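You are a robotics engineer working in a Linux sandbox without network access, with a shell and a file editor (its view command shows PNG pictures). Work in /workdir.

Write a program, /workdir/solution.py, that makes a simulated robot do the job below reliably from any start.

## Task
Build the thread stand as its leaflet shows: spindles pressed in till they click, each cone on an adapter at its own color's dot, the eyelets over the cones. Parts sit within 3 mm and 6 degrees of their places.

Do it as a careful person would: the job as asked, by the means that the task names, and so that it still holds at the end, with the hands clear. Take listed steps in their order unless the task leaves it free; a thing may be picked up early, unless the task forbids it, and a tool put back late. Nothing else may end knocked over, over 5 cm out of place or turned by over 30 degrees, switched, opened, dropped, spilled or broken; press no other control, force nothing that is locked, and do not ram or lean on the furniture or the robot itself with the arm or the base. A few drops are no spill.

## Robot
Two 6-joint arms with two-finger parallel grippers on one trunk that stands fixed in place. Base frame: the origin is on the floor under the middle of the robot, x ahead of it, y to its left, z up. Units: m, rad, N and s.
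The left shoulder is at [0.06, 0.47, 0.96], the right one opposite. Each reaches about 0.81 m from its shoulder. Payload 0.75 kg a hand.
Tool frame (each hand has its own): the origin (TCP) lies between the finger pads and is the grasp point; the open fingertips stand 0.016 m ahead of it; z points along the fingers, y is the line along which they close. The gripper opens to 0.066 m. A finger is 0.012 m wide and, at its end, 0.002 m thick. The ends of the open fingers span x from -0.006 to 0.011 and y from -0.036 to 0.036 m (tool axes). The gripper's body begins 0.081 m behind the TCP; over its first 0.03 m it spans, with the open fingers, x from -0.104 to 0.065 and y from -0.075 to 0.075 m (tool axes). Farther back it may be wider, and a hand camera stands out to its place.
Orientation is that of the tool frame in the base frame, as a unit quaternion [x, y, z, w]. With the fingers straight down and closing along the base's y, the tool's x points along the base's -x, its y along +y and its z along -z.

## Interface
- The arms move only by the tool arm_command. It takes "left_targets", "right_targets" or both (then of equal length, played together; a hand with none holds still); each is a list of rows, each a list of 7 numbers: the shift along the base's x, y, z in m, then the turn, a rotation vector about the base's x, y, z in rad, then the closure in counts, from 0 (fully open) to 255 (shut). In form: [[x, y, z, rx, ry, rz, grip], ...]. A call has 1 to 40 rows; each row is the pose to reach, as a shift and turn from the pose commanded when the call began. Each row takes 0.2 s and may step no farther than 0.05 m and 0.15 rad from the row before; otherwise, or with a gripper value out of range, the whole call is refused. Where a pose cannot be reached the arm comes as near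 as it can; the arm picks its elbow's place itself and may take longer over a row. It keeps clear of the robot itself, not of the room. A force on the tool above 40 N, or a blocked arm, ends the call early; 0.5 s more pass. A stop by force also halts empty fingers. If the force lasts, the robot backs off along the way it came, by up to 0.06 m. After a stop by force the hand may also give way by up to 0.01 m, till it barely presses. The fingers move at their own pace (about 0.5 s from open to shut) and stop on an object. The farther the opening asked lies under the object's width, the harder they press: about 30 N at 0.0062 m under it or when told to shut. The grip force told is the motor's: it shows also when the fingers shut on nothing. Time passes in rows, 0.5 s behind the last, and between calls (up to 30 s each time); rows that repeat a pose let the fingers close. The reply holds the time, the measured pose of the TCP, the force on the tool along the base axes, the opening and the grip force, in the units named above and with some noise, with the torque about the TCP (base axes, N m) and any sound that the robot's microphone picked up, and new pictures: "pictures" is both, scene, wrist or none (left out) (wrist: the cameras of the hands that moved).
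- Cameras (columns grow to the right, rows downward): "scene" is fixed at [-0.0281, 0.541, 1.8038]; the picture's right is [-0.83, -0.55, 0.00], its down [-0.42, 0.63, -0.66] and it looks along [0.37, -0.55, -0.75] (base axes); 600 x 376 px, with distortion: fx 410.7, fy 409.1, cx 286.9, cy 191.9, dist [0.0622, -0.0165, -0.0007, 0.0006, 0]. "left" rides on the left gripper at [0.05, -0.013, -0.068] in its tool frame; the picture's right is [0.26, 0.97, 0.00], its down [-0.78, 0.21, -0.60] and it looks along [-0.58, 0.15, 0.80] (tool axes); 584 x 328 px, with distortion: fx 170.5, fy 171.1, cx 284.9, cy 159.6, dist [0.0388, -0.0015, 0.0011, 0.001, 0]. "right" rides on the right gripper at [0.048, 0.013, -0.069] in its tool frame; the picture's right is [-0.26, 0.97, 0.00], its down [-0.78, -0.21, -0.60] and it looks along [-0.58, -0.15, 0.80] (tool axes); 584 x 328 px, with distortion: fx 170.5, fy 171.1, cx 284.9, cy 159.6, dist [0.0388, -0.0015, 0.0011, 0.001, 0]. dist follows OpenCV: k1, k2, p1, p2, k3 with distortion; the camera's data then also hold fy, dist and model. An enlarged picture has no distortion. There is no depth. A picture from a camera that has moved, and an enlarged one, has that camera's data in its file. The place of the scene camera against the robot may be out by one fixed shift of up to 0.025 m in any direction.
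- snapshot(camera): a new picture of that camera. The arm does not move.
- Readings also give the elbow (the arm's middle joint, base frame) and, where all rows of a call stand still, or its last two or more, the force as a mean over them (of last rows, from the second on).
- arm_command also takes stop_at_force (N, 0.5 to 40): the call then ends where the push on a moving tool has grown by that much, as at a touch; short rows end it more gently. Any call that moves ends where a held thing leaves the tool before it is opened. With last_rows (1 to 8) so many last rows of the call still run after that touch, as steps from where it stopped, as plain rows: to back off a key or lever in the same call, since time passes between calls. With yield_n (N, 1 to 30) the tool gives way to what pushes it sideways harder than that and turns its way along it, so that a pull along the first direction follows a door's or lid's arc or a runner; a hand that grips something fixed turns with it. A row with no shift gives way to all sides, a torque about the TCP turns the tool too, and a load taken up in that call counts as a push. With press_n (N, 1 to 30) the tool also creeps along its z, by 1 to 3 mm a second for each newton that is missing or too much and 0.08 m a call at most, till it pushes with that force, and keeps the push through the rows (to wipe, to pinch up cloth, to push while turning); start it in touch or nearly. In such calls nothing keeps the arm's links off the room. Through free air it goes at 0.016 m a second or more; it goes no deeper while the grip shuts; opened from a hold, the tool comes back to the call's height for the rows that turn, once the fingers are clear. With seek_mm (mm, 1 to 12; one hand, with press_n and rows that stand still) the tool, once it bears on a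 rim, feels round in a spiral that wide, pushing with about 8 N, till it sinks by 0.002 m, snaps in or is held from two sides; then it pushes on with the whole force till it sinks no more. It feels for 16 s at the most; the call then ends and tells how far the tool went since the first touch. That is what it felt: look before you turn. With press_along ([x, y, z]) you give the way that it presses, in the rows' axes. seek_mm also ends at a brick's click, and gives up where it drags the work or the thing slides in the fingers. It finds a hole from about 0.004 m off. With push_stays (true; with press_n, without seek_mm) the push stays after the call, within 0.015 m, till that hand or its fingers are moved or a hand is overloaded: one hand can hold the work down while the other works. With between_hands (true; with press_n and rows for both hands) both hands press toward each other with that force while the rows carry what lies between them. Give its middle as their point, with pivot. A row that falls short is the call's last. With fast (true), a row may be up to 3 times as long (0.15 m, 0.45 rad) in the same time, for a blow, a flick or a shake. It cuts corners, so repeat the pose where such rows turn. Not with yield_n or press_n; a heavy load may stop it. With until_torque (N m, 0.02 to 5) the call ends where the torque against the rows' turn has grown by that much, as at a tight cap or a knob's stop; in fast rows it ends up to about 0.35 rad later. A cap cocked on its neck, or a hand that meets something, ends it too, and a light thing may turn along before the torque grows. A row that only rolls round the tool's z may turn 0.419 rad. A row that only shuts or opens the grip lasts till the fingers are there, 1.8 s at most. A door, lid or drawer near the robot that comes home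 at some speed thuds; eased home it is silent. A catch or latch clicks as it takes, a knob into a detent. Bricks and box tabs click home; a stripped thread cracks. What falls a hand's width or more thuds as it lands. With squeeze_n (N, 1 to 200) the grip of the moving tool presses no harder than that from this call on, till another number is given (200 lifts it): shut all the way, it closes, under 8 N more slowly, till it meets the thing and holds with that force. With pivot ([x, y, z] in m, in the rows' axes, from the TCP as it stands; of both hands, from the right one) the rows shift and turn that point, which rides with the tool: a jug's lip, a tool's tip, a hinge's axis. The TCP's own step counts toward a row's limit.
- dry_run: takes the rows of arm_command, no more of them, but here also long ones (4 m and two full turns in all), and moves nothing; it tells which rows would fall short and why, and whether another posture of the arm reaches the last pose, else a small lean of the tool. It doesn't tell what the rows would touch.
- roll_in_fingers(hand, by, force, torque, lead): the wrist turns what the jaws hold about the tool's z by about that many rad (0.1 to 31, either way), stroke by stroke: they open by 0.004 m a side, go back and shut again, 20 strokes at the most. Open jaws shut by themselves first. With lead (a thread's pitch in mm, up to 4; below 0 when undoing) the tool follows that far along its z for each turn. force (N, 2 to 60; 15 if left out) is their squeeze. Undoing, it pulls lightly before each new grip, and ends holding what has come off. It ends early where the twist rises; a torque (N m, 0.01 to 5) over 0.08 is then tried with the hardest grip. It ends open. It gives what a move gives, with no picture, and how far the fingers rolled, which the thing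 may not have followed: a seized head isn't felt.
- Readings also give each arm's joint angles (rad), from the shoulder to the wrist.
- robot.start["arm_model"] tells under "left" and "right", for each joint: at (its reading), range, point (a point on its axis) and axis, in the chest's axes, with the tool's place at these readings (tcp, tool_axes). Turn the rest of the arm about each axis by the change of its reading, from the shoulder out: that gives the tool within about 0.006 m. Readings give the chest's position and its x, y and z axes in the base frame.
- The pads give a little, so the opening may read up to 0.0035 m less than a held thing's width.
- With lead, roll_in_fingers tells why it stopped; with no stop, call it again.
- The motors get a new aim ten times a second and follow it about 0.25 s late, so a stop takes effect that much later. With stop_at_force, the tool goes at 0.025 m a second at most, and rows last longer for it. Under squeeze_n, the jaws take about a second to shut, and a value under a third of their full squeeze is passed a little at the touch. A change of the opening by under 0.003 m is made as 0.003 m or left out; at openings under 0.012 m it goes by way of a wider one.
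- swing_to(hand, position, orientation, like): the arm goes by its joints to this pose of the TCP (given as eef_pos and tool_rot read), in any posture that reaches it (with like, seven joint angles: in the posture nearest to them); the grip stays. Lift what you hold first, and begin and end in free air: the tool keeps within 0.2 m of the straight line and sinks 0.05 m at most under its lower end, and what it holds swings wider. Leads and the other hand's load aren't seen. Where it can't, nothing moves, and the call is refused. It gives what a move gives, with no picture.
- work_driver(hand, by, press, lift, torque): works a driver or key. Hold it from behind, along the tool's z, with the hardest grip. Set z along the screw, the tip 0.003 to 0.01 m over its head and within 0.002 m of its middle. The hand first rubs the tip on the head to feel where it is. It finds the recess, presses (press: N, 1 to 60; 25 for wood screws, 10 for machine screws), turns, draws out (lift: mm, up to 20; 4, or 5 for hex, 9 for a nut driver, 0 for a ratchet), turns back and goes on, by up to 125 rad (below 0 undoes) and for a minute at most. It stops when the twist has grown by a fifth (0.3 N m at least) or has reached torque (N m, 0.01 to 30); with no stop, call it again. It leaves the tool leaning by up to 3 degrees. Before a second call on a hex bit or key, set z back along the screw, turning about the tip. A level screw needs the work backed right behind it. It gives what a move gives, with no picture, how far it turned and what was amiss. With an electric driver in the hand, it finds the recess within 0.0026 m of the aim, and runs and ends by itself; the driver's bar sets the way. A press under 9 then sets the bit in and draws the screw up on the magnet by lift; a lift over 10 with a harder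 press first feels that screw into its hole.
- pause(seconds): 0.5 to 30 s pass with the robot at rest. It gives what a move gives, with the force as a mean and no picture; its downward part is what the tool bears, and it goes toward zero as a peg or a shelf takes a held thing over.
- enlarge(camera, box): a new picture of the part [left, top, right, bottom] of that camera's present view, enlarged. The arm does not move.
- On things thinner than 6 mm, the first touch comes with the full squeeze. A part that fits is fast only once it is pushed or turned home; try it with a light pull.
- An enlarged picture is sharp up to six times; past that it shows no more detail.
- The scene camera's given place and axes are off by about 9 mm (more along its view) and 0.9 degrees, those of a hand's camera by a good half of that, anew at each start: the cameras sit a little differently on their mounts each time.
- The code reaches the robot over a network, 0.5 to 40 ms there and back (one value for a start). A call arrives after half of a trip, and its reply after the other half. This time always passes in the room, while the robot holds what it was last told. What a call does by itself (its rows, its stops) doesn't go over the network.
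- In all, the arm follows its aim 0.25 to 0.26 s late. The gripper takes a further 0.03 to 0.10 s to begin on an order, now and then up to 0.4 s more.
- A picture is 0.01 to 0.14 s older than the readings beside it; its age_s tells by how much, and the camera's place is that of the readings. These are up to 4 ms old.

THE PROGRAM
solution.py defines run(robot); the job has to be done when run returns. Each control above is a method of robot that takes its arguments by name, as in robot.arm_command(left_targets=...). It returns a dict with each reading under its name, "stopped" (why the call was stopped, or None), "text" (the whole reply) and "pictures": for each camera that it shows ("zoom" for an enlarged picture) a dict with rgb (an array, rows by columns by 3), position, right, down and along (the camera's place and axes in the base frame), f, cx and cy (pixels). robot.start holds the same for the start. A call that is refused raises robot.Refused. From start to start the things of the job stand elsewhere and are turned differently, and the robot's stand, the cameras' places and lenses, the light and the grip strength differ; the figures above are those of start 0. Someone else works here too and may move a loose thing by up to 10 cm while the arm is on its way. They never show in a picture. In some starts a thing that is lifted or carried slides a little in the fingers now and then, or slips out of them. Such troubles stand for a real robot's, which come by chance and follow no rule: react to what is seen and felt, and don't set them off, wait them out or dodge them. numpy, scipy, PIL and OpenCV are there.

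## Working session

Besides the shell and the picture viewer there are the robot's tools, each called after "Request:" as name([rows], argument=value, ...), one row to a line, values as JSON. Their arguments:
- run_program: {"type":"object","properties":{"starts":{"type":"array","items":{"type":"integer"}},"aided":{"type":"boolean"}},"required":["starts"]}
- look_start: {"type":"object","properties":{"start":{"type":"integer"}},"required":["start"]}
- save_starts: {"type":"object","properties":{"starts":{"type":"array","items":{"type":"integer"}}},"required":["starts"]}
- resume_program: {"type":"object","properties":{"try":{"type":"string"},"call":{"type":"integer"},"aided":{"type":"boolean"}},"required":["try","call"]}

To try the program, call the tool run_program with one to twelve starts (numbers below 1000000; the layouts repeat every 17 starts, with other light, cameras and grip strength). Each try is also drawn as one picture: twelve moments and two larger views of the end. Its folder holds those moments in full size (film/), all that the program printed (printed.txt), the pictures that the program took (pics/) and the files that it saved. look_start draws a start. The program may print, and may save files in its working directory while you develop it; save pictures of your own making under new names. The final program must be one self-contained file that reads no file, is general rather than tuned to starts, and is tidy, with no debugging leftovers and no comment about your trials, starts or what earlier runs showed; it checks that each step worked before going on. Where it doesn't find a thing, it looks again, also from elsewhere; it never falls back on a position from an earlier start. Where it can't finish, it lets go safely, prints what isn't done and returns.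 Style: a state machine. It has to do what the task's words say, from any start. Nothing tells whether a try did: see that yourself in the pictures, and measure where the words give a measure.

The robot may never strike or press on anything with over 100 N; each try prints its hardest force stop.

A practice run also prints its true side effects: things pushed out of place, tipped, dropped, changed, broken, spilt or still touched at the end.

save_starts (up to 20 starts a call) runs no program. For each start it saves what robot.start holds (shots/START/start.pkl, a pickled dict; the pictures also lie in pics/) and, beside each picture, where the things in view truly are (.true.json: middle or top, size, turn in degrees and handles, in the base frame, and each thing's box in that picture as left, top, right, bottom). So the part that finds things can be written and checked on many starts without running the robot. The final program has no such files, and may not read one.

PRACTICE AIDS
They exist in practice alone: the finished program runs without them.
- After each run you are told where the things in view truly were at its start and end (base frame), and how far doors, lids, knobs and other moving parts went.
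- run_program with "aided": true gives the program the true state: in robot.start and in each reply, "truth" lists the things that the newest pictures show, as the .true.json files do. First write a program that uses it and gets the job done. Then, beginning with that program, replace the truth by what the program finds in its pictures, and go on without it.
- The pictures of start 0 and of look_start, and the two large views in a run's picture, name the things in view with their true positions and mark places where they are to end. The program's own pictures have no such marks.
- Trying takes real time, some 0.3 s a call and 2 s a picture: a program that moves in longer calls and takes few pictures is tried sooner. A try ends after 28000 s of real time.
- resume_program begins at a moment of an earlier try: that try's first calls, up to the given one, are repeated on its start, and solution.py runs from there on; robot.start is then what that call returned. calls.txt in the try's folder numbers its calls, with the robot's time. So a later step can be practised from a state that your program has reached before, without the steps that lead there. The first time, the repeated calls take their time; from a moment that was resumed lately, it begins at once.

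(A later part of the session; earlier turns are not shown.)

```bash
cd /workdir/dev; cat plan.py
```

```text
from bench import *

# ---------------------------------------------------------------- planning grips and ways

DOWN = np.diag([-1.0, 1.0, -1.0])
PAD_MIDDLE = 0.003
STAND_OFF = 0.055
HOVER = 0.015
LIFT = 0.04
ROLL = 0.17
GAP, AMPLE_GAP = 0.015, 0.05
PASS_COST, RELAY_COST, ASLANT_COST = 3.0, 8.0, 30.0
SHOVABLE = (SPOOL, THIMBLE, ADAPTER, BASE)
# The least room, and ample room, for the fingers, the rest of the hand, the forearm and a load.
AT_WORK = np.array([(1.2, 7), (5, 20), (10, 25), (1, 5)]) * MM
ON_THE_WAY = np.array([(2, 25), (4, 30), (8, 30), (2, 25)]) * MM

# Where each shape may be gripped: the point and the width (mm), the jaws' turn (degrees), and how bad a place it is.
HOLDS = {SPINDLE: [((0, 0, z), 11, 0 * EZ, cost) for z, cost in ((17, 0.2), (25, 0), (33, 0.15), (42, 0.5), (52, 0.9))]
         + [((-16, 0, 2), 4, 90 * EX, 1)],
         ADAPTER: [((0, 0, 16), 22.5, 0 * EZ, 0), ((0, 0, 7), 24, 0 * EZ, 1), ((0, 0, 21), 21.5, 0 * EZ, 0.6)],
         CONE: [((0, 0, 57), 34.5, 0 * EZ, 0), ((0, 0, 25), 40, 0 * EZ, 1)],
         MAST: [((0, 0, z), width, spin * EZ, cost) for width, spin in ((24, 0), (8, 90))
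                for z, cost in ((50, 0.3), (80, 0), (100, 0), (122, 0.1))]
         + [((x, 0, z), 24, 0 * EZ, cost) for x in (-4.5, 4.5) for z, cost in ((80, 2.5), (102, 2.8), (122, 3.2))],
         BAR: [(point, width, (spin + half) * EZ, cost) for half in (0, 180) for point, width, spin, cost in
               (((0, 0, 14), 32, 0, 0), ((0, 0, 10), 20, 90, 0.2), ((0, 66, 3), 10, 90, 4), ((0, -66, 3), 10, 90, 4))]}
Grip = namedtuple("Grip", "pose width opening cost")
Option = namedtuple("Option", "cost choice")
NO_OPTION = Option(np.inf, None)


def between(a, A, b, B, enough):
    """The room between two placed shapes, if it is less than enough."""
    T, room = inv(A) @ B, enough
    for shape, points in ((a, apply(T, b.cloud)), (b, apply(inv(T), a.vertices))):
        near = ((points > shape.bounds[0] - enough) & (points < shape.bounds[1] + enough)).all(1)
        if near.any():
            room = min(room, shape.distance(points[near]).min())
    return room


def hand(side, T, width):
    return [(fingers(round(width, 3)), T), (PALM[side], T)]


class Space:
    """The free room among some solids, over the table and short of the wall."""

    def __init__(self, solids, floor=-np.inf, wall=-np.inf, give=0.0):
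        self.solids, self.floor, self.wall = solids, floor, wall
        self.gives = [give * (shape in SHOVABLE) for shape, _ in solids]
        self.middles = np.array([apply(T, shape.ball[0]) for shape, T in solids])
        self.radii = np.array([shape.ball[1] for shape, _ in solids])

    def room(self, shape, T, enough):
        _, y, z = apply(T, shape.vertices).min(0)
        room = min(enough, z - self.floor, y - self.wall)
        apart = np.linalg.norm(self.middles - apply(T, shape.ball[0]), axis=1) - self.radii - shape.ball[1]
        for k in np.argsort(apart):
            if room > max(apart[k], 0):
                room = between(shape, T, *self.solids[k], room - self.gives[k]) + self.gives[k]
        return room

    def crowding(self, parts, margins=AT_WORK):
        """0 where all of an arm's parts have ample room, 1 or more where one has too little."""
        worst = 0.0
        for (shape, T), (least, ample) in zip(parts, margins):
            if worst < 1:
                worst = max(worst, (ample - self.room(shape, T, ample)) / (ample - least))
        return worst

    def cost(self, stages):
        """The cost of the most crowded of several stages of a move."""
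        worst = 0.0
        for parts in stages:
            worst = max(worst, self.crowding(parts))
            if worst >= 1:
                return np.inf
        return 4 * worst ** 2


def space_for(bench, arm, *but):
    return Space(bench.obstacles(arm.load, *but) + bench.other(arm).body(), TABLE, bench.wall, bench.give)


def nearest_arm(bench, T):
    return min(bench.arms, key=lambda arm: np.linalg.norm(SHOULDER[arm.side] - T[:3, 3]))


def limb(side, q, width):
    """Fingers, hand and forearm at a posture."""
    points, _, tool = chain(side, q)
    return hand(side, tool, width) + [(LINK, along(points[3] - points[2], points[2]))]


def laden(arm, q):
    """Fingers, hand, forearm and load, if any, at a posture."""
    parts = limb(arm.side, q, arm.width)
    return parts + [(arm.load.kind.shape, parts[0][1] @ arm.load.local)] if arm.load else parts


def backing(side, T, width, distances=(0, 0.025, STAND_OFF)):
    """The stages of a hand that comes up to, or backs off from, the pose T."""
    return (limb(side, joints_for(side, T @ shift(z=-d)), width) for d in distances)


def ease(side, tools, lift=0.0):
    """The strain of working at these tool poses, backing off from them, and rising from them."""
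    stages = [joints_for(side, T) for T in (tools, tools @ shift(z=-STAND_OFF), shift(z=lift) @ tools)]
    smooth = np.ptp(stages, axis=0).max(-1) < 1.2
    return np.where(smooth, np.mean([strain(q) for q in stages], axis=0), np.inf)


def brink(bench, T):
    """How likely a part carried there is to go over the table's front edge if it drops: 0 to 1."""
    return np.clip(1 - (T[..., 0, 3] - bench.front) / (0.05 + 0.5 * np.abs(T[..., 2, 3] - TABLE)), 0, 1)


def from_above(tools):
    """Which tool poses suit work on the table: pointing down, the jaws about level, and no part too low."""
    clear = [(tools[..., 2, :3] @ shape.vertices.T).min(-1) + tools[..., 2, 3] > TABLE + least + 0.3 * MM
             for (shape, _), (least, _) in zip(hand("right", tools, 0.03), AT_WORK)]
    return (tools[..., 2, 2] < -0.55) & (np.abs(tools[..., 2, 1]) < 0.15) & clear[0] & clear[1]


def cheapest(estimates, settle, limit=300, best=NO_OPTION, surcharge=lambda *index: 0):
    """The best option that settle(*index) gives, trying the indices in the order of their low estimates."""
    for k in np.argsort(estimates, axis=None, kind="stable")[:limit]:
        index = np.unravel_index(k, estimates.shape)
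        if not estimates[index] < best.cost - 0.15:
            break
        extra, choice = settle(*index)
        if estimates[index] + extra < best.cost:  # The surcharge is slow to work out.
            best = min(best, Option(estimates[index] + extra + surcharge(*index), choice), key=lambda o: o.cost)
    return best


@lru_cache(maxsize=None)
def grips_on(shape, camera):
    """The tool poses in a shape's frame, leaning either way, in which the open hand has room round it."""
    grips, itself = [], Space([(shape, np.eye(4))])
    for point, width, spin, cost in HOLDS[shape]:
        for lean in np.arange(-165, 180, 15) * DEG:
            R = rot(spin * DEG) @ rot(-EY * lean) @ DOWN
            for depth, play, extra in ((4, 7, 0), (9, 7, 0.4), (9, 4, 1.2), (12, 5, 2.0)):
                T = pose(R, np.array(point) * MM) @ shift(-PAD_MIDDLE, 0, -depth * MM)
                opening = (width + 2 * play) * MM
                crowding = itself.crowding(hand("right", T, opening), AT_WORK * (1, 0.55))
                if crowding < 1 and shape.distance((T @ camera.told_mount)[:3, 3]) > 0.025:
                    unseen = 2.5 * blur(camera, shape, T, width * MM) / MM
                    grips.append(Grip(T, width * MM, opening, cost + extra + 2 * crowding ** 2 + unseen))
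    return grips


def blur(camera, shape, T, width):
    """How unsure the hand's camera leaves the sideways place of the foot of a shape that is gripped at T."""
    camera.view.pose = T @ camera.told_mount
    line = outline(camera.view, shape, np.eye(4), [(fingers(width), T)])
    J = leverage(camera.view, line, np.zeros(3))
    doubt = np.linalg.inv(J.T @ (J * line.weights[:, None]) + np.linalg.inv(spread(2 * MM, 4 * DEG)))
    return np.sqrt(doubt[0, 0] + doubt[1, 1])


class Plan:
    """How one part gets to its seat: in the grip it is picked with, by way of the other hand, or of the table."""

    # What handing over from each grip costs beyond the best case; it is much the same for any seat.
    pass_costs = {}
    rng = np.random.default_rng(0)

    def __init__(self, bench, part, seat, lead, *but):
        self.bench, self.part, self.lead, kind = bench, part, lead, part.kind
        self.fitter = nearest_arm(bench, seat)
        self.space = Space(bench.obstacles(part, *but), TABLE, bench.wall, bench.give)
        self.seats, self.grips = seat @ kind.twins, grips_on(kind.shape, self.fitter.camera)
        self.poses = kind.twins @ np.array([grip.pose for grip in self.grips])[:, None]
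        self.costs = np.array([grip.cost for grip in self.grips])
        self.seat_estimates = self.seat_ease(seat @ self.poses).min(1)
        self.least = (self.seat_estimates + self.costs).min()
        self.seat_cost = lru_cache(None)(lambda k: self.seating(self.grips[k]).cost)
        self.rests, self.crossings = kind.rests, {}
        relays = [np.where(from_above(rest @ self.poses).any(1), 2 * n, np.inf) for n, rest in enumerate(self.rests)]
        self.relay_costs = self.least + RELAY_COST + np.min(relays, axis=0)

    def seat_ease(self, tools):
        """The strain of seating the part from these tool poses; they should point down and keep its foot in view."""
        eyes = tools @ self.fitter.camera.told_mount
        foot = np.einsum("...ji,...j->...i", eyes[..., :3, :3], self.seats[0, :3, 3] - EZ * 0.008 - eyes[..., :3, 3])
        unseen = (np.abs(np.arctan2(foot[..., 1], foot[..., 2])) / DEG - 36).clip(0, 8) / 2
        return ease(self.fitter.side, tools, self.lead + HOVER) + 1.5 * (1 + tools[..., 2, 2]) + unseen

    def seating(self, grip):
        """The best way round to seat the part in this grip: its pose on the seat."""
        side, tools = self.fitter.side, self.seats @ grip.pose

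        def settle(k):
            lifted = [limb(side, joints_for(side, shift(z=z) @ tools[k]), grip.width)
                      for z in (self.lead / 2, self.lead + HOVER)]
            return self.space.cost([*backing(side, tools[k], grip.opening), *lifted]), self.seats[k]
        return cheapest(self.seat_ease(tools), settle)

    def pressing(self):
        """The best grip on the seated part for a hard push: so low that sliding fingertips soon meet its flange."""
        side, tools = self.fitter.side, self.part.pose @ self.poses
        tips = self.poses[..., 2, :3] @ FINGERTIP + self.poses[..., 2, 3]
        estimates = ease(side, tools) + self.costs[:, None] + 300 * tips + 5 * (1 + tools[..., 2, 2])

        def settle(k, j):
            grip = self.grips[k]._replace(pose=self.poses[k, j])
            return self.space.cost(backing(side, tools[k, j], grip.opening)), grip
        return cheapest(np.where(tools[..., 2, 2] < -0.6, estimates, np.inf), settle)

    def picking(self, best, aside=False):
        """The part, an arm and a grip to pick it up with, for its seat or to be laid aside, if that beats the best."""
        tools, arms = self.part.pose @ self.poses, self.bench.arms
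        onward = np.array([self.relay_costs if aside else self.onward_estimates(arm) for arm in arms])
        estimates = np.array([ease(arm.side, tools, LIFT) for arm in arms]) + (self.costs + onward)[..., None]

        def settle(a, k, j):
            arm, grip = arms[a], self.grips[k]._replace(pose=self.poses[k, j])
            lifted = limb(arm.side, joints_for(arm.side, shift(z=LIFT) @ tools[k, j]), grip.width)
            cost = self.space.cost([*backing(arm.side, tools[k, j], grip.opening), lifted])
            if np.isfinite(cost) and not aside:
                cost += self.onward_cost(arm, k) - onward[a, k]
            return cost, (self.part, arm, grip)
        return cheapest(estimates, settle, 6000, best, lambda a, k, j: 0 if aside else self.crossing_cost(arms[a], k))

    def onward_estimates(self, arm):
        """Low estimates of what is still to do once the arm holds the part, for each grip."""
        return np.minimum(self.seat_estimates if arm is self.fitter else PASS_COST + self.least, self.relay_costs)

    def onward_cost(self, arm, k):
        if arm is self.fitter:
            return min(self.seat_cost(k), self.relay_costs[k])
        key = self.part.kind, k
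        if key not in self.pass_costs:
            self.pass_costs[key] = max(self.taking(arm, self.grips[k], self.hands_cost).cost - self.least, 0)
        return min(PASS_COST + self.least + self.pass_costs[key], self.relay_costs[k])

    def must_cross(self, arm, k):
        """Whether the arm can get the part from that grip to the fitting hand only by way of the table."""
        return arm is not self.fitter and self.onward_cost(arm, k) > self.least + RELAY_COST - 0.01

    def crossing_cost(self, arm, k):
        """How much harder than usual it is to get the part across the table from that grip, if it has to."""
        if not self.must_cross(arm, k):
            return 0.0
        if k not in self.crossings:
            self.crossings[k] = self.laying(arm, self.grips[k], best=Option(ASLANT_COST, None)).cost
        return max(self.crossings[k] - self.least - RELAY_COST / 2, 0)

    def hands_cost(self, giver, held, grip):
        """How much the two hands crowd each other while one comes up and the other leaves."""
        cost, pairs = 0.0, ((giver, held, self.bench.other(giver), grip), (self.bench.other(giver), grip, giver, held))
        for holder, hold, mover, move in pairs:
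            if np.isfinite(cost):
                space = Space(hand(holder.side, hold.pose, hold.width))
                cost += space.cost(hand(mover.side, move.pose @ shift(z=-d), move.opening) for d in (0, 0.03))
        return Option(cost, grip)

    def taking(self, giver, held, judge):
        """The best grip for the fitting hand to take the part over with, if that beats laying it down."""
        apart = np.linalg.norm(self.poses[..., :3, 3] - held.pose[:3, 3], axis=-1)
        facing = self.poses[..., :3, 2] @ held.pose[:3, 2]
        estimates = (self.costs + self.seat_estimates)[:, None] + np.maximum(facing + 0.3, 0)
        estimates = np.where((facing < 0.35) & (apart > 0.016), estimates, np.inf)

        def settle(k, j):
            cost, choice = judge(giver, held, self.grips[k]._replace(pose=self.poses[k, j]))
            return cost + (self.seat_cost(k) - self.seat_estimates[k] if np.isfinite(cost) else 0), choice
        return cheapest(estimates, settle, 300, Option(self.least + RELAY_COST - PASS_COST, None))

    def passing(self, giver, held):
        """The part's pose where the hands meet, and the other hand's grip."""
        rng, taker = self.rng, self.bench.other(giver)
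        meetings = np.tile(np.eye(4), (16000, 1, 1))
        meetings[:, :3, :3] = Rotation.random(len(meetings), rng).as_matrix()
        low = np.array([max(self.bench.front + 0.03, 0.38), -0.14, TABLE + 0.11])
        meetings[:, :3, 3] = low + rng.random((len(meetings), 3)) * (0.12, 0.28, 0.2)
        meetings = meetings @ inv(shift(*self.part.kind.shape.ball[0]))
        risks = 6 * (meetings[:, 2, 3] - low[2]) + 1.5 * brink(self.bench, meetings)
        giving = ease(giver.side, meetings @ held.pose) + risks
        best = np.argsort(giving)[:3000]
        meetings, giving = meetings[best], giving[best]

        def judge(giver, held, grip):
            cost = self.hands_cost(giver, held, grip).cost
            if not np.isfinite(cost):
                return NO_OPTION

            def settle(k):
                stages = [*backing(giver.side, meetings[k] @ held.pose, held.opening, (0, STAND_OFF)),
                          *backing(taker.side, meetings[k] @ grip.pose, grip.opening, (0, STAND_OFF))]
                worst = max(self.space.crowding(parts, ON_THE_WAY * 1.5) for parts in stages)
                return 4 * worst ** 2 if worst < 1 else np.inf, (meetings[k], grip)
            meeting = cheapest(giving + ease(taker.side, meetings @ grip.pose), settle, 40)
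            return Option(cost + meeting.cost - giving[0], meeting.choice)
        return self.taking(giver, held, judge)

    def laying(self, arm, held, shunned=(), best=NO_OPTION):
        """A pose in which the arm can lay the part on the table, clear of everything and easy to pick up again."""
        kind, beside = self.part.kind, Space(self.space.solids)

        def settle(k):
            room = beside.room(kind.shape, places[k], rooms[k])
            if room < GAP:
                return NO_OPTION
            picker, grip, _ = regrips[later[:, k].argmin()]
            stages = [*backing(arm.side, tools[k], held.opening),
                      *backing(picker.side, spots[k] @ grip.pose, grip.opening)]
            return 60 * (rooms[k] - room) + self.space.cost(stages), places[k]
        for poses, rest, cost in self.releases(arm, held):
            regrips = self.regrips(rest) if len(poses) and cost < best.cost else []
            if regrips:
                spots, places, rooms = self.free_places(arm, held, poses)
                tools, middles = places @ held.pose, (places @ shift(*kind.shape.ball[0]))[:, :3, 3]
                later = np.array([ease(picker.side, spots @ grip.pose, LIFT) + cost for picker, grip, cost in regrips])
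                brinks = (self.bench.front + ROLL - middles[:, 0]).clip(0)
                risks = kind.round * (10 if upright(rest) else 50 + 5 * cost) * brinks + 60 * (AMPLE_GAP - rooms)
                hinders = sum(80 * (0.1 + kind.shape.ball[1] - np.linalg.norm(middles - thing.middle, axis=1)).clip(0)
                              for thing in shunned if thing is not self.part)
                estimates = cost + ease(arm.side, tools, LIFT) + later.min(0) + risks + hinders
                best = cheapest(estimates, settle, 3000, best)
        return best

    def free_places(self, arm, held, poses):
        """Random spots on the table, the part's pose at each, and at most how much room it has there."""
        bench, shape, spots = self.bench, self.part.kind.shape, np.tile(np.eye(4), (60000, 1, 1))
        low, high = (bench.front + 0.04, bench.wall + 0.12), (bench.front + 0.3, 0.42)
        spots[:, :3, :3] = turn(0, 1, self.rng.uniform(-np.pi, np.pi, len(spots)))
        spots[:, :2, 3] = self.rng.uniform(low, high, (len(spots), 2))
        places = spots @ self.rng.choice(poses, len(spots))
        reached = np.isfinite(ease(arm.side, places @ held.pose, LIFT))
        spots, places = spots[reached], places[reached]
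        ends = shape.vertices[np.r_[shape.vertices.argmin(0), shape.vertices.argmax(0)]]
        ends = ends @ places[:, :3, :3].transpose(0, 2, 1) + places[:, None, :3, 3]
        rooms = np.min([other.distance(apply(inv(T), ends)) for other, T in self.space.solids], axis=(0, 2))
        free = (rooms > GAP) & (ends[..., 0].min(1) > bench.front + 0.03)
        return spots[free], places[free], np.minimum(rooms[free], AMPLE_GAP)

    def releases(self, arm, held):
        """The part's poses over the room's origin in which the arm can let it go, the rest it comes to, and a cost."""
        kind = self.part.kind
        for rest in self.rests:
            poses = rest @ kind.twins
            yield poses[from_above(poses @ held.pose)], rest, 0
        # Failing those, it is let go aslant with its lowest point on the table, and settles by itself.
        for lean in range(-30, 50, 15):
            tool = pose(rot(-EY * lean * DEG) @ DOWN)
            T = tool @ inv(held.pose)
            parts = zip([*hand(arm.side, tool, held.opening), (kind.shape, T)], (4 * MM, 9 * MM, MM))
            lowest = min(apply(S, shape.vertices)[:, 2].min() - margin for (shape, S), margin in parts)
            x, y, z = apply(T, kind.shape.ball[0])
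            yield np.array([shift(-x, -y, TABLE - lowest) @ T]), self.rests[0], ASLANT_COST + 300 * (z - lowest)

    def regrips(self, rest):
        """For either arm, the few best grips on the part as it rests so: the arm, the grip and the cost to come."""
        tools, regrips = rest @ self.poses, []
        handy = from_above(tools)
        for arm in self.bench.arms:
            estimates = np.where(handy.any(1), self.costs + self.onward_estimates(arm), np.inf)
            for k in np.argsort(estimates)[:min(16, np.isfinite(estimates).sum())]:
                detour = ASLANT_COST if self.must_cross(arm, k) else 2 * (arm is not self.fitter)
                cost = self.costs[k] + self.onward_cost(arm, k) + detour
                regrips.append((arm, self.grips[k]._replace(pose=tools[k, handy[k].argmax()]), cost))
        return regrips


def tucked(waist):
    return np.array([waist, -0.62, 1.75, 0.0, 1.85, 0.0])


def lookout(space, arm, point):
    """An easy posture from which the hand's camera looks down on a point, past the open fingers."""
    facing = np.arctan2(*(point - SHOULDER[arm.side])[1::-1])
    eye, gaze = arm.camera.local[:3, 3], unit((-0.3, 0, 1))
    views = [(pose(rot(EZ * facing * share) @ rot(-EY * lean * DEG) @ DOWN, point) @ shift(*-(eye + gaze * distance)),
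              (lean / 40) ** 2 + 8 * abs(distance - 0.33))
             for share in (0.3, 0.65, 1) for lean in range(-30, 50, 10) for distance in (0.27, 0.33, 0.39)]
    postures = joints_for(arm.side, np.array([T for T, _ in views]))

    def settle(k):
        crowding = space.crowding(limb(arm.side, postures[k], arm.width), ON_THE_WAY * 2)
        return 4 * crowding ** 2 if crowding < 1 else np.inf, postures[k]
    return cheapest(strain(postures) + [cost for _, cost in views], settle).choice


def route(bench, arm, goal, devious=False):
    """The postures to pass through on the best way to the goal, or None where every way is blocked."""
    def exits(q):
        T = tool_at(arm.side, q)
        near = [joints_for(arm.side, shift(z=up) @ T @ shift(z=-back))
                for back, up in ((0, 0.05), (0.05, 0), (0, 0.11), (0.05, 0.09))]
        near += list(q + np.eye(6)[[1, 0, 0, 4, 4]] * np.c_[[-0.2, -0.15, 0.15, -0.3, 0.3]] * devious)
        near = [[q]] + [[q, p] for p in near if np.isfinite(strain(p)) and 0 < np.abs(p - q).max() < 1]
        return near + [way + [way[-1] + share * (tucked(q[0]) - way[-1])] for way in near for share in (0.4, 1)]

    @lru_cache(maxsize=None)
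    def leg_cost(a, b):
        count, total = int(sweep(a, b) / 0.02) + 1, 0.0
        for q in np.linspace(a, b, count + 1)[1:]:
            parts = laden(arm, q)
            crowding = space.crowding(parts, ON_THE_WAY)
            if crowding > tightest:
                return np.inf
            total += (crowding ** 2 + (0.2 * brink(bench, parts[-1][1]) if arm.load else 0)) * sweep(a, b) / count
        return total

    def settle(k):
        cost = 0.0
        for a, b in zip(ways[k], ways[k][1:]):
            cost += 60 * leg_cost(tuple(a), tuple(b)) if np.isfinite(cost) else 0
        return cost, ways[k]

    space = space_for(bench, arm)
    tightest = max(1.0, *(space.crowding(laden(arm, q), ON_THE_WAY) + 0.02 for q in (arm.posture, goal)))
    ways = [out + back[::-1] for out in exits(arm.posture) for back in exits(goal)]
    lengths = np.array([sum(sweep(a, b) + 0.03 for a, b in zip(way, way[1:])) for way in ways])
    return cheapest(lengths, settle, len(ways)).choice or (None if devious else route(bench, arm, goal, True))


def sweep(a, b):
    """Roughly how far the hand travels between two postures."""
    return np.linalg.norm(np.subtract(a, b) * (0.5, 0.5, 0.4, 0.22, 0.22, 0.12))
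```

```bash
cd /workdir/dev; cat harness.py rp.py pano.py y6.py y2.py dg.py sol_dev.py; cat kinds.py
```

```text
"""dev only: logging, state pickles, overlays"""
import os; os.environ['OMP_NUM_THREADS']=os.environ['OPENBLAS_NUM_THREADS']='1'
import resource,sys,time,pickle,glob,re,traceback
import job,shapes,kinds,belief,arm as armmod,bench as benchmod,plan
from job import *
from dbg import draw,label,mmdeg,sheet
cv2.setNumThreads(1)
np.set_printoptions(precision=2,suppress=True,linewidth=200)
def angle(a,b): return np.arccos(np.clip(unit(a)@unit(b),-1,1))
SH={k:v for k,v in vars(shapes).items() if isinstance(v,Shape)}
LOG=None
def log(*a):
    if LOG: print(*a,file=LOG,flush=True)
class Rec:
    def __init__(s,r,n=0): s.r=r; s.start=r.start; s.n=n; s.truth=[]; s.Refused=getattr(r,'Refused',Exception); s.last=None; s.moves=[]
    def __getattr__(s,name):
        f=getattr(s.r,name)
        def call(**k):
            s.n+=1; r=f(**k); s.last=r
            if r.get('truth'): s.truth=r['truth']
            if name=='arm_command':
                side='left' if 'left_targets' in k else 'right'; rows=k[side+'_targets']
                s.moves.append((s.n,side,np.array(rows),r[side+'_joint angles'],r[side+'_eef_pos'],r[side+'_tool_rot'],r['stopped'],'press_n' in k,r['t'])); pickle.dump((s.moves,{a:b for a,b in s.start.items() if a!='pictures'}),open('moves.pkl','wb'))
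                ex={a:b for a,b in k.items() if a not in('left_targets','right_targets','pictures')}
                snd=[l for l in r['text'].split('\n') if not re.match(r'((t|left_\w+( \w+)?|right_\w+( \w+)?|chest \w+|truth|stops so far):|\w+ joints allow|stopped in row)',l) and l.strip()]
                log(f"#{s.n} {side[0]} {len(rows)} rows g{rows[-1][6]} {ex or ''} F{np.array(r[side+'_force'])} w{r[side+'_grip_width']*1e3:.1f} {r['stopped'] or ''} {' | '.join(snd)[:500]}")
            return r
        return call
class Pk(pickle.Pickler):
    def persistent_id(s,o):
        if isinstance(o,Rec): return 'robot'
        if o is CORNER[0]: return 'corner:'
        if isinstance(o,Shape): return 'shape:'+next((k for k,v in SH.items() if v is o),'THIMBLE')
        if isinstance(o,Kind): return 'kind:'+o.name
class Un(pickle.Unpickler):
    def persistent_load(s,p):
        if p=='robot': return s.robot
        a,b=p.split(':'); return CORNER[0] if a=='corner' else SH[b] if a=='shape' else KINDS.get(b)
Bench.give=0.0
def load(fn,robot=None):
    u=Un(open(fn,'rb')); u.robot=robot; return u.load()
def save(b,fn): Pk(open(fn,'wb')).dump(b)
def desc(g):
    pt=apply(g.pose,(PAD_MIDDLE,0,.006))
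    return f"h{pt[2]*1e3:.0f} w{g.width*1e3:.0f}/{g.opening*1e3:.0f} l{np.sign(-g.pose[2,0]+1e-9)*angle(g.pose[:3,2],-EZ)/DEG:.0f} c{g.cost:.1f}"
REC=None; PIC={}
def flush():
    if PIC.get('im') is not None: cv2.imwrite(f"ov/{PIC['n']:03d}.jpg",label(PIC['im'],f"{PIC['n']} "+' '.join(PIC['txt'])),[1,88])
    PIC.clear()
def install():
    M0=Camera.measure; G0=Arm.glide; T0=Arm.travel
    def measure(s,picture,thing,blockers,seen=None):
        T=inv(s.pose)@thing.pose; f=M0(s,picture,thing,blockers,seen)
        if PIC.get('p') is not picture: flush(); PIC.update(p=picture,n=REC.n,im=None,txt=[])
        d=gap(inv(s.pose)@thing.pose,T); picture.pose=s.pose
        PIC['im']=draw(picture,[thing.solid],blockers=blockers,im=PIC['im'],col=(255,0,255) if f else (0,0,255)); PIC['txt'].append(thing.kind.name[:4]+(f'{f.share:.2f}' if f else 'X'))
        log(f"   #{REC.n} {s.name} {'new ' if seen is not None else ''}{thing.kind.name} "+(f"sh{f.share:.2f} cov{f.cover:.2f} sup{f.support:.0f} d{mmdeg(d)}" if f else 'FAILED'))
        return f
    def glide(s,T,*a,**k):
        r=G0(s,T,*a,**k); log(f'      glide miss {mmdeg(gap(s.pose,T))}'); return r
    def travel(s,way):
        r=T0(s,way); log(f'      travel {len(way)-1} legs miss {mmdeg(gap(s.pose,tool_at(s.side,way[-1])))} q{s.joints} off{s.offset/DEG} st{s.stickiness}'); return r
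    S0=Builder.sight; P0=Arm.push; H0=Builder.take_hold
    def sight(s,camera):
        r=S0(s,camera); log(f'      sight {camera.name} h{s.height/MM:.1f} miss{apply(inv(s.target)@s.part.pose,EZ*-PEG*s.step.clicks)[:2]/MM} tilt{mmdeg(gap(s.part.pose,s.target@s.twist))[3:]} sd{s.height_doubt/MM:.2f}'); return r
    def push(s,q,point,force):
        z=s.pose[2,3]; r=P0(s,q,point,force); log(f'      push {-force[2]} sank {(z-s.pose[2,3])/MM:.1f} click {s.clicked}'); return r
    def take_hold(s,arm,g):
        log(f'      GRIP {arm.side} {desc(g)} at {s.part.middle} tilt {angle(s.part.pose[:3,2],EZ)/DEG:.0f}'); return H0(s,arm,g)
    Builder.sight=sight; Arm.push=push; Builder.take_hold=take_hold
    def say(*a):
        print(f'#{REC.n}',*a); log('!!',*a)
        if sys.exc_info()[0] not in (None,Setback): traceback.print_exc(file=sys.stdout)
    job.print=say
    C0=Arm.come_down; K0=Arm.sink
    def come_down(s,T):
        r=C0(s,T); log(f'      stroke miss {mmdeg(gap(s.pose,T))} trim {s.trim*1e3}'); return r
    def sink(s,d):
        T=s.pose; r=K0(s,d); log(f'      sink {d/MM:.0f} moved {mmdeg(gap(s.pose,T))}'); return r
    Arm.come_down=come_down; Arm.sink=sink
    Camera.measure=measure; Arm.glide=glide; Arm.travel=travel
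def run(robot,resume=None,until=lambda b:False,tweak=None):
    global LOG,REC
    LOG=open('log.txt','w'); os.makedirs('ov',exist_ok=True); os.makedirs('st',exist_ok=True); install()
    REC=Rec(robot,resume[1] if resume else 0); t0=time.time()
    b=load(sorted(glob.glob(f'/workdir/runs/{resume[0]}/st/{resume[1]:04d}_*'))[0],REC) if resume else Builder(REC)
    if tweak: tweak(b)
    try:
        while b.state is not State.END and not until(b):
            k=sum(1 for s in b.steps if s.part)
            log(f"== call {REC.n} {b.state.name} {b.step.name if b.step else ''} done {k} wall {time.time()-t0:.0f} cpu {time.process_time():.0f}")
            save(b,f'st/{REC.n:04d}_{b.state.name}.pkl'); b.advance()
    except Exception: traceback.print_exc(file=sys.stdout)
    flush(); save(b,f'st/{REC.n:04d}_zend.pkl'); pickle.dump(REC.truth,open('truth.pkl','wb'))
    print(f'done {sum(1 for s in b.steps if s.part)} calls {REC.n} wall {time.time()-t0:.0f} cpu {time.process_time():.0f} rss {resource.getrusage(0).ru_maxrss//1024}')
def inject(robot,p):
    """test only: let go of loads at random moments of a carry"""
    rng=np.random.default_rng(int(time.time()*1e3+os.getpid())%2**31); C0=Arm.command; T0=Arm.travel; G0=Arm.glide; on=[False]
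    def command(s,aims):
        if on[0] and s.load and s.width>EMPTY and len(aims)>5 and rng.random()<p:
            n=int(rng.integers(3,len(aims)-1)); C0(s,aims[:n]); t=s.load
            m=f'#{REC.n} DROP {t.kind.name} {s.side} at {t.middle} row {n}/{len(aims)}'; print(m); log('!! '+m)
            s.closure=int(np.clip((OPEN-s.width-.012)*COUNTS_PER_M,0,SHUT)); C0(s,[aims[n]]*3); s.closure=SHUT; C0(s,[aims[n]]*3); s.aim=s.aim_for(s.posture); return False
        return C0(s,aims)
    def travel(s,way):
        on[0]=True; r=T0(s,way); on[0]=False; return r
    def glide(s,T,*a,**k):
        on[0]=abs(T[2,3]-s.pose[2,3]-LIFT)<1e-4; r=G0(s,T,*a,**k); on[0]=False; return r
    Arm.command=command; Arm.travel=travel; Arm.glide=glide
"""offline replay of recorded runs: replay(run,call) -> builder positioned at the state that holds that call"""
from harness import *
import harness,json
class Diverged(Exception): pass
class Replay(Rec):
    def __init__(s,d,n):
        s.d=d; s.n=n; s.Refused=Diverged
        s.calls={int(l.split()[0]):l.split()[3] for l in open(d+'/calls.txt') if l[0].isdigit()}
        pics=sorted((f for f in glob.glob(d+'/pics/*.png') if '/000_' not in f),key=lambda f:int(f.split('/')[-1].split('_')[0]))
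        s.pics=dict(zip([k for k,v in s.calls.items() if v!='arm_command'],pics))
        s.moves={m[0]:m for m in pickle.load(open(d+'/moves.pkl','rb'))[0]}
        s.lines={int(m[1]):(float(m[2])*1e-3,m[3]) for l in open(d+'/log.txt') if (m:=re.match(r'#(\d+) \w \d+ rows.* w(\S+) (.*)',l))}
    def data(s,n):
        f=s.pics[n]; return dict(json.load(open(f[:-4]+'.json')),rgb=cv2.imread(f)[...,::-1])
    def arm_command(s,**k):
        s.n+=1
        if s.n not in s.moves: raise Diverged(s.n)
        m=s.moves[s.n]; w,t=s.lines[s.n]
        return {m[1]+'_joint angles':m[3],m[1]+'_grip_width':w,m[1]+'_eef_pos':m[4],'stopped':m[6],'text':t.strip()}
    def snapshot(s,camera,box=None):
        s.n+=1
        if s.n not in s.pics: raise Diverged(s.n)
        return {'pictures':{camera:s.data(s.n),'zoom':s.data(s.n)}}
    enlarge=snapshot
def rdir(run): return sorted(glob.glob(f'/workdir/runs/{run}*'))[0]
def states(run):
    out={}
    for f in sorted(glob.glob(rdir(run)+'/st/*.pkl'),key=os.path.getmtime): out[int(f.split('/')[-1][:4])]=f
    return out
def at(run,call):
    S=states(run); n=max(k for k in S if k<call); R=Replay(rdir(run),n); return load(S[n],R),R
CASES=[]
def hook(R):
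    def measure(s,picture,thing,blockers,seen=None):
        picture.pose=s.pose; H,doubt=s.belief.relation(thing,s); doubt=1.5*doubt+thing.kind.model_doubt; T=thing.pose; P=s.pose
        f=M0(s,picture,thing,blockers,seen)
        if seen is None and picture.width<700: CASES.append(dict(run=R.d,n=R.n,cam=s.name,P=P,cast=picture.cast.copy(),kind=thing.kind,T=T,doubt=doubt,blockers=[b for b in blockers],ok=bool(f),on=type(thing.parent).__name__))
        return f
    Camera.measure=measure
M0=Camera.measure
def cases(run,call):
    B,R=at(run,call); hook(R); CASES.clear()
    try: B.advance()
    except Diverged as e: print('diverged',e)
    return list(CASES)
_R={}
def picture(c):
    if c['run'] not in _R: _R[c['run']]=Replay(c['run'],0)
    p=Picture(_R[c['run']].data(c['n'])); p.pose=c['P']; p.cast=c['cast']; return p
def refit(c,p=None,k=1):
    p=p or picture(c); f=fit(p,c['kind'].shape,c['kind'].paint,c['T'],c['doubt']*k,c['blockers']); d=gap(f.pose,c['T'])
    return p,f,d@np.linalg.solve(c['doubt']*k,d)
def show(c,p,f,chi):
    im=draw(p,[(c['kind'].shape,c['T'])],blockers=c['blockers'],col=(0,0,255)); im=draw(p,[(c['kind'].shape,f.pose)],blockers=c['blockers'],im=im,col=(0,255,0))
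    return label(im,f"{c['run'][-3:]}#{c['n']} {c['kind'].name} {c['ok']} sh{f.share:.2f} cov{f.cover:.2f} sup{f.support:.0f} chi{chi:.0f}")
"""replay the first panorama of unaided runs"""
from harness import *
import json
def pics(r): return sorted((f for f in glob.glob(f'/workdir/runs/{r}/pics/*.png') if '/000_' not in f),key=lambda f:int(f.split('/')[-1].split('_')[0]))
def data(f): return dict(json.load(open(f[:-4]+'.json')),rgb=cv2.imread(f)[...,::-1])
class R:
    def __init__(s,fs): s.q=list(fs)
    def snapshot(s,camera,box=None): d=data(s.q.pop(0)); return {'pictures':{camera:d,'zoom':d}}
    enlarge=snapshot
if __name__=='__main__':
  ims=[]
  for r,st in zip(sys.argv[1::2],sys.argv[2::2]):
    P=pics(r); B=load(f'/workdir/runs/{st}/st/0006_SURVEY.pkl',R(P[4:11])); b=B.bench
    p=b.panorama(); print(r,'front',round(b.front,3),'wall',round(b.wall,3)); b.study(b.overview,p)
    print([(t.kind.name,t.middle.round(3).tolist(),round(float(t.quality),2),round(t.pose[2,2],1)) for t in b.things if t.middle[1]<-.35])
    p.pose=b.overview.pose; ims.append(cv2.resize(draw(p,[t.solid for t in b.things]),(950,600)))
  sheet(ims,2)
"""how often a part lying behind the base can be gripped"""
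from harness import *
from dg import worst
from collections import Counter
name=sys.argv[1]; rng=np.random.default_rng(int(sys.argv[2])); res=Counter(); why=Counter()
fs=sorted(glob.glob('/workdir/runs/04[12]*/st/*_PICK.pkl'))+sorted(glob.glob('/workdir/runs/03[34]*/st/*_PICK.pkl'))
t0=time.time()
while time.time()-t0<float(sys.argv[3]):
    B=load(rng.choice(fs)); b=B.bench; B.step=B.due
    if not B.step or not B.step.name.endswith(name) or not b.loose(B.step.name) or not b.one('leaflet'): continue
    t=b.loose(B.step.name)[0]; k=t.kind; base=b.one('base')
    for _ in range(300):
        p=apply(base.pose,(rng.uniform(.05,.14),rng.uniform(-.14,.14),0)); T=flat(0,0,0,rng.uniform(-np.pi,np.pi))@k.rests[rng.integers(len(k.rests))]
        T=shift(*((p-apply(T,k.shape.ball[0]))*(1,1,0)))@T
        if Space(b.solids(t)).room(k.shape,T,.01)>0: break
    else: continue
    t.put(T,spread(MM,DEG)); out=None
    for tag,light,give in (('plain',(),0),('light',(),.01),('base5',(BASE,),.005),('base10',(BASE,),.01)):
        plan.LIGHT=(SPOOL,THIMBLE,ADAPTER)+light; b.give=give
        if B.plan(t).picking(NO_OPTION).choice: out=tag; break
    n=sum(1 for s in B.steps if s.part); res[out]+=1
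    if not out:
        b.give=0; P=B.plan(t); tools=t.pose@P.poses; names=[x.kind.name for x in b.things if x is not t]+['corner']; best=(-1,'unreachable')
        for arm in b.arms:
            e=ease(arm.side,tools,LIFT); low=np.array([(tools[...,2,:3]@s.vertices.T).min(-1)+tools[...,2,3]-TABLE for s,_ in hand('right',tools,.025)])
            for kk,j in np.argwhere(np.isfinite(e)&(low[0]>.0012)&(low[1]>.005))[:150]:
                best=max(best,worst(P.space,names,backing(arm.side,tools[kk,j],P.grips[kk].opening)))
        print(n,t.middle,T[:3,2],round(best[0]*1e3,1),best[1],flush=True)
print(name,dict(res))
from harness import *
from dg import worst
for f in ['0134_PICK','0238_PICK']:
    B=load(f'/workdir/runs/042_start426/st/{f}.pkl'); b=B.bench; k=KINDS['spindle']
    z=unit(np.array([.13,.97,-.21])); yaw=np.arctan2(z[1],z[0]); T=flat(0,0,0,yaw)@k.rests[0]; print(T[:3,2])
    T=shift(*(np.array([.6266,-.1366,0])-apply(T,k.shape.ball[0])*(1,1,0)))@T
    t=Thing(b.belief,k,T,spread(MM,DEG)); t.quality=.7; b.things.append(t); B.step=B.due
    t0=time.time(); o=B.plan(t).picking(NO_OPTION); print(f,o.cost,o.choice and (o.choice[1].side,desc(o.choice[2])),time.time()-t0)
    c=B.best_pick(); print('best',c and (c[0].middle,c[1].side,desc(c[2])))
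    save(B,f'/tmp/{f}.pkl')
from harness import *
from collections import Counter
def worst(space,names,stages):
    w=(0,'')
    for si,parts in enumerate(stages):
        for pi,((shape,T),(least,ample)) in enumerate(zip(parts,AT_WORK)):
            _,y,z=apply(T,shape.vertices).min(0)
            rs=[(z-TABLE,'table')]+[(between(shape,T,*s,ample),n) for s,n in zip(space.solids,names)]
            r,n=min(rs)
            if r-least<w[0]: w=(r-least,f'{n}/{"FPA"[pi]}{si}')
    return w
for f in sys.argv[1:] if __name__=="__main__" else []:
    B=load(f); b=B.bench; B.step=B.due
    for part in b.loose('spindle'):
        P=B.plan(part); tools=part.pose@P.poses; names=[t.kind.name for t in b.things if t is not part]+['corner']
        print(f,part.middle,part.pose[:3,2],'front',round(b.front,3))
        for arm in b.arms:
            e=ease(arm.side,tools,LIFT); low=np.array([(tools[...,2,:3]@s.vertices.T).min(-1)+tools[...,2,3]-TABLE for s,_ in hand('right',tools,.025)])
            ok=np.isfinite(e)&(low[0]>-.002)&(low[1]>0); on=P.onward_estimates(arm); out=[]
            for k,j in np.argwhere(ok):
                g=P.grips[k]; w=worst(P.space,names,backing(arm.side,tools[k,j],g.opening))
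                out.append((-w[0],f'{desc(g)} roll{np.arcsin(tools[k,j,2,1])/DEG:.0f} e{e[k,j]:.1f} on{on[k]:.0f} {w[0]/MM:.1f} {w[1]}'))
            print('  ',arm.side,ok.sum(),[s for _,s in sorted(out)[:4]])
import sys; sys.path.insert(0,'/workdir/dev')
import harness
def run(robot):
    harness.run(robot)
from belief import *
from dataclasses import dataclass

# ---------------------------------------------------------------- the things on the table


def upright(T):
    return T[2, 2] > np.cos(5 * DEG)


@dataclass(frozen=True, eq=False)
class Kind:
    """A sort of thing, with the tilts (degrees) at which it rests, the usual first, or leans on something."""
    name: str
    shape: Shape
    paint: str
    count: int = 1
    tilts: tuple = (0,)
    leanings: tuple = ()
    symmetry: int = 24
    least_share: float = 0.45
    least_cover: float = 0.45
    most_spill: float = 0.25
    most_yaw: float = np.pi
    roughness: float = 0.15 * MM

    @property
    def round(self):
        return self.symmetry > 2

    @property
    def sheen(self):
        """What it may look like in deep shade, or where it mirrors its neighbours."""
        return "pale" if self.paint in ("white", "grey", "steel", "beige") else self.paint

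    @property
    def twins(self):
        """The turns that leave it as it is."""
        return np.array([flat(0, 0, 0, 2 * np.pi * k / self.symmetry) for k in range(self.symmetry)])

    @property
    def model_doubt(self):
        return spread(self.roughness, 9 * self.roughness)

    def matches(self, found):
        return found.share > self.least_share and found.cover > self.least_cover and found.support > 8

    def tracks(self, found):
        """Where a thing is expected just there, a good outline will do without its colour."""
        coloured = found.share > self.least_share and found.share ** 2 * found.cover > 0.08
        return (coloured or found.share > 0.6) and found.support > 8

    def resting(self, tilt):
        """Its pose on the table at the room's origin, tilted about its y, or about its x where the tilt is negative."""
        R = rot((EY if tilt > 0 else EX) * tilt * DEG)
        lowest = (self.shape.vertices @ R[2]).min() if tilt else 0.0
        return pose(R, (0, 0, TABLE - lowest))

    @property
    def rests(self):
        return [self.resting(tilt) for tilt in self.tilts]

    def settled(self, T, guess):
        """The pose nearest to T in which it rests on the same level as in the guessed pose."""
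        if upright(guess):
            return flat(T[0, 3], T[1, 3], guess[2, 3], yaw_of(T))
        level, lowest = (apply(S, self.shape.vertices)[:, 2].min() for S in (guess, T))
        return shift(z=level - lowest) @ T

    def doubt(self, T, sideways):
        """Covariance of its pose where it has been sighted, resting on whatever it rests on."""
        if upright(T):
            return spread((sideways, sideways, 0.3 * MM), (0.1 * DEG, 0.1 * DEG, 0 if self.round else 4 * DEG))
        corners = self.shape.vertices @ T[:3, :3].T
        across = unit(np.cross(EZ, T[:3, 2]) + 1e-9 * EY)
        return spread((sideways, sideways, 1.2 * MM), (0, 5 * DEG, 5 * DEG),
                      np.c_[np.cross(across, EZ), across, EZ], corners[corners[:, 2].argmin()])


class Thing(Frame):
    def __init__(self, belief, kind, T, cov, parent=None):
        super().__init__(belief, T, cov, parent)
        self.kind, self.quality, self.misses = kind, 0.0, 0

    @property
    def present(self):
        """Whether it, and whatever it sits on, was there at the last look."""
        return not self.misses and (not isinstance(self.parent, Thing) or self.parent.present)

    @property
    def solid(self):
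        return self.kind.shape, self.pose

    @property
    def middle(self):
        return apply(self.pose, self.kind.shape.ball[0])

    @property
    def corners(self):
        return apply(self.pose, self.kind.shape.vertices)


COLOURS = ("red", "yellow", "green", "blue")
KINDS = {kind.name: kind for kind in (
    Kind("base", BASE, "beige", symmetry=1, most_spill=0.35),
    Kind("rack", RACK, "wood", symmetry=2, least_share=0.3),
    Kind("leaflet", LEAFLET, "white", symmetry=1, least_share=0.3, most_spill=1, most_yaw=0.5, roughness=4 * MM),
    Kind("vase", VASE, "mint", least_share=0.3, roughness=4 * MM),
    Kind("dish", DISH, "white", least_share=0.35, roughness=2 * MM),
    *(Kind(colour + " cone", CONE, colour, tilts=(0, 96), least_share=0.4) for colour in COLOURS),
    Kind("spool", SPOOL, "red tan", roughness=MM),
    Kind("bar", BAR, "grey", tilts=(0, 164), symmetry=1, least_share=0.4),
    Kind("mast", MAST, "steel", tilts=(-90, 90), symmetry=2, least_share=0.43),
    Kind("spindle", SPINDLE, "white", 4, (102,), (70, 37, 55, 86, 116, 130, 145)),
    Kind("adapter", ADAPTER, "grey", 4, (0, 95, 180)),
    Kind("thimble", THIMBLE, "steel", least_share=0.3, least_cover=0.35, roughness=MM))}
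```

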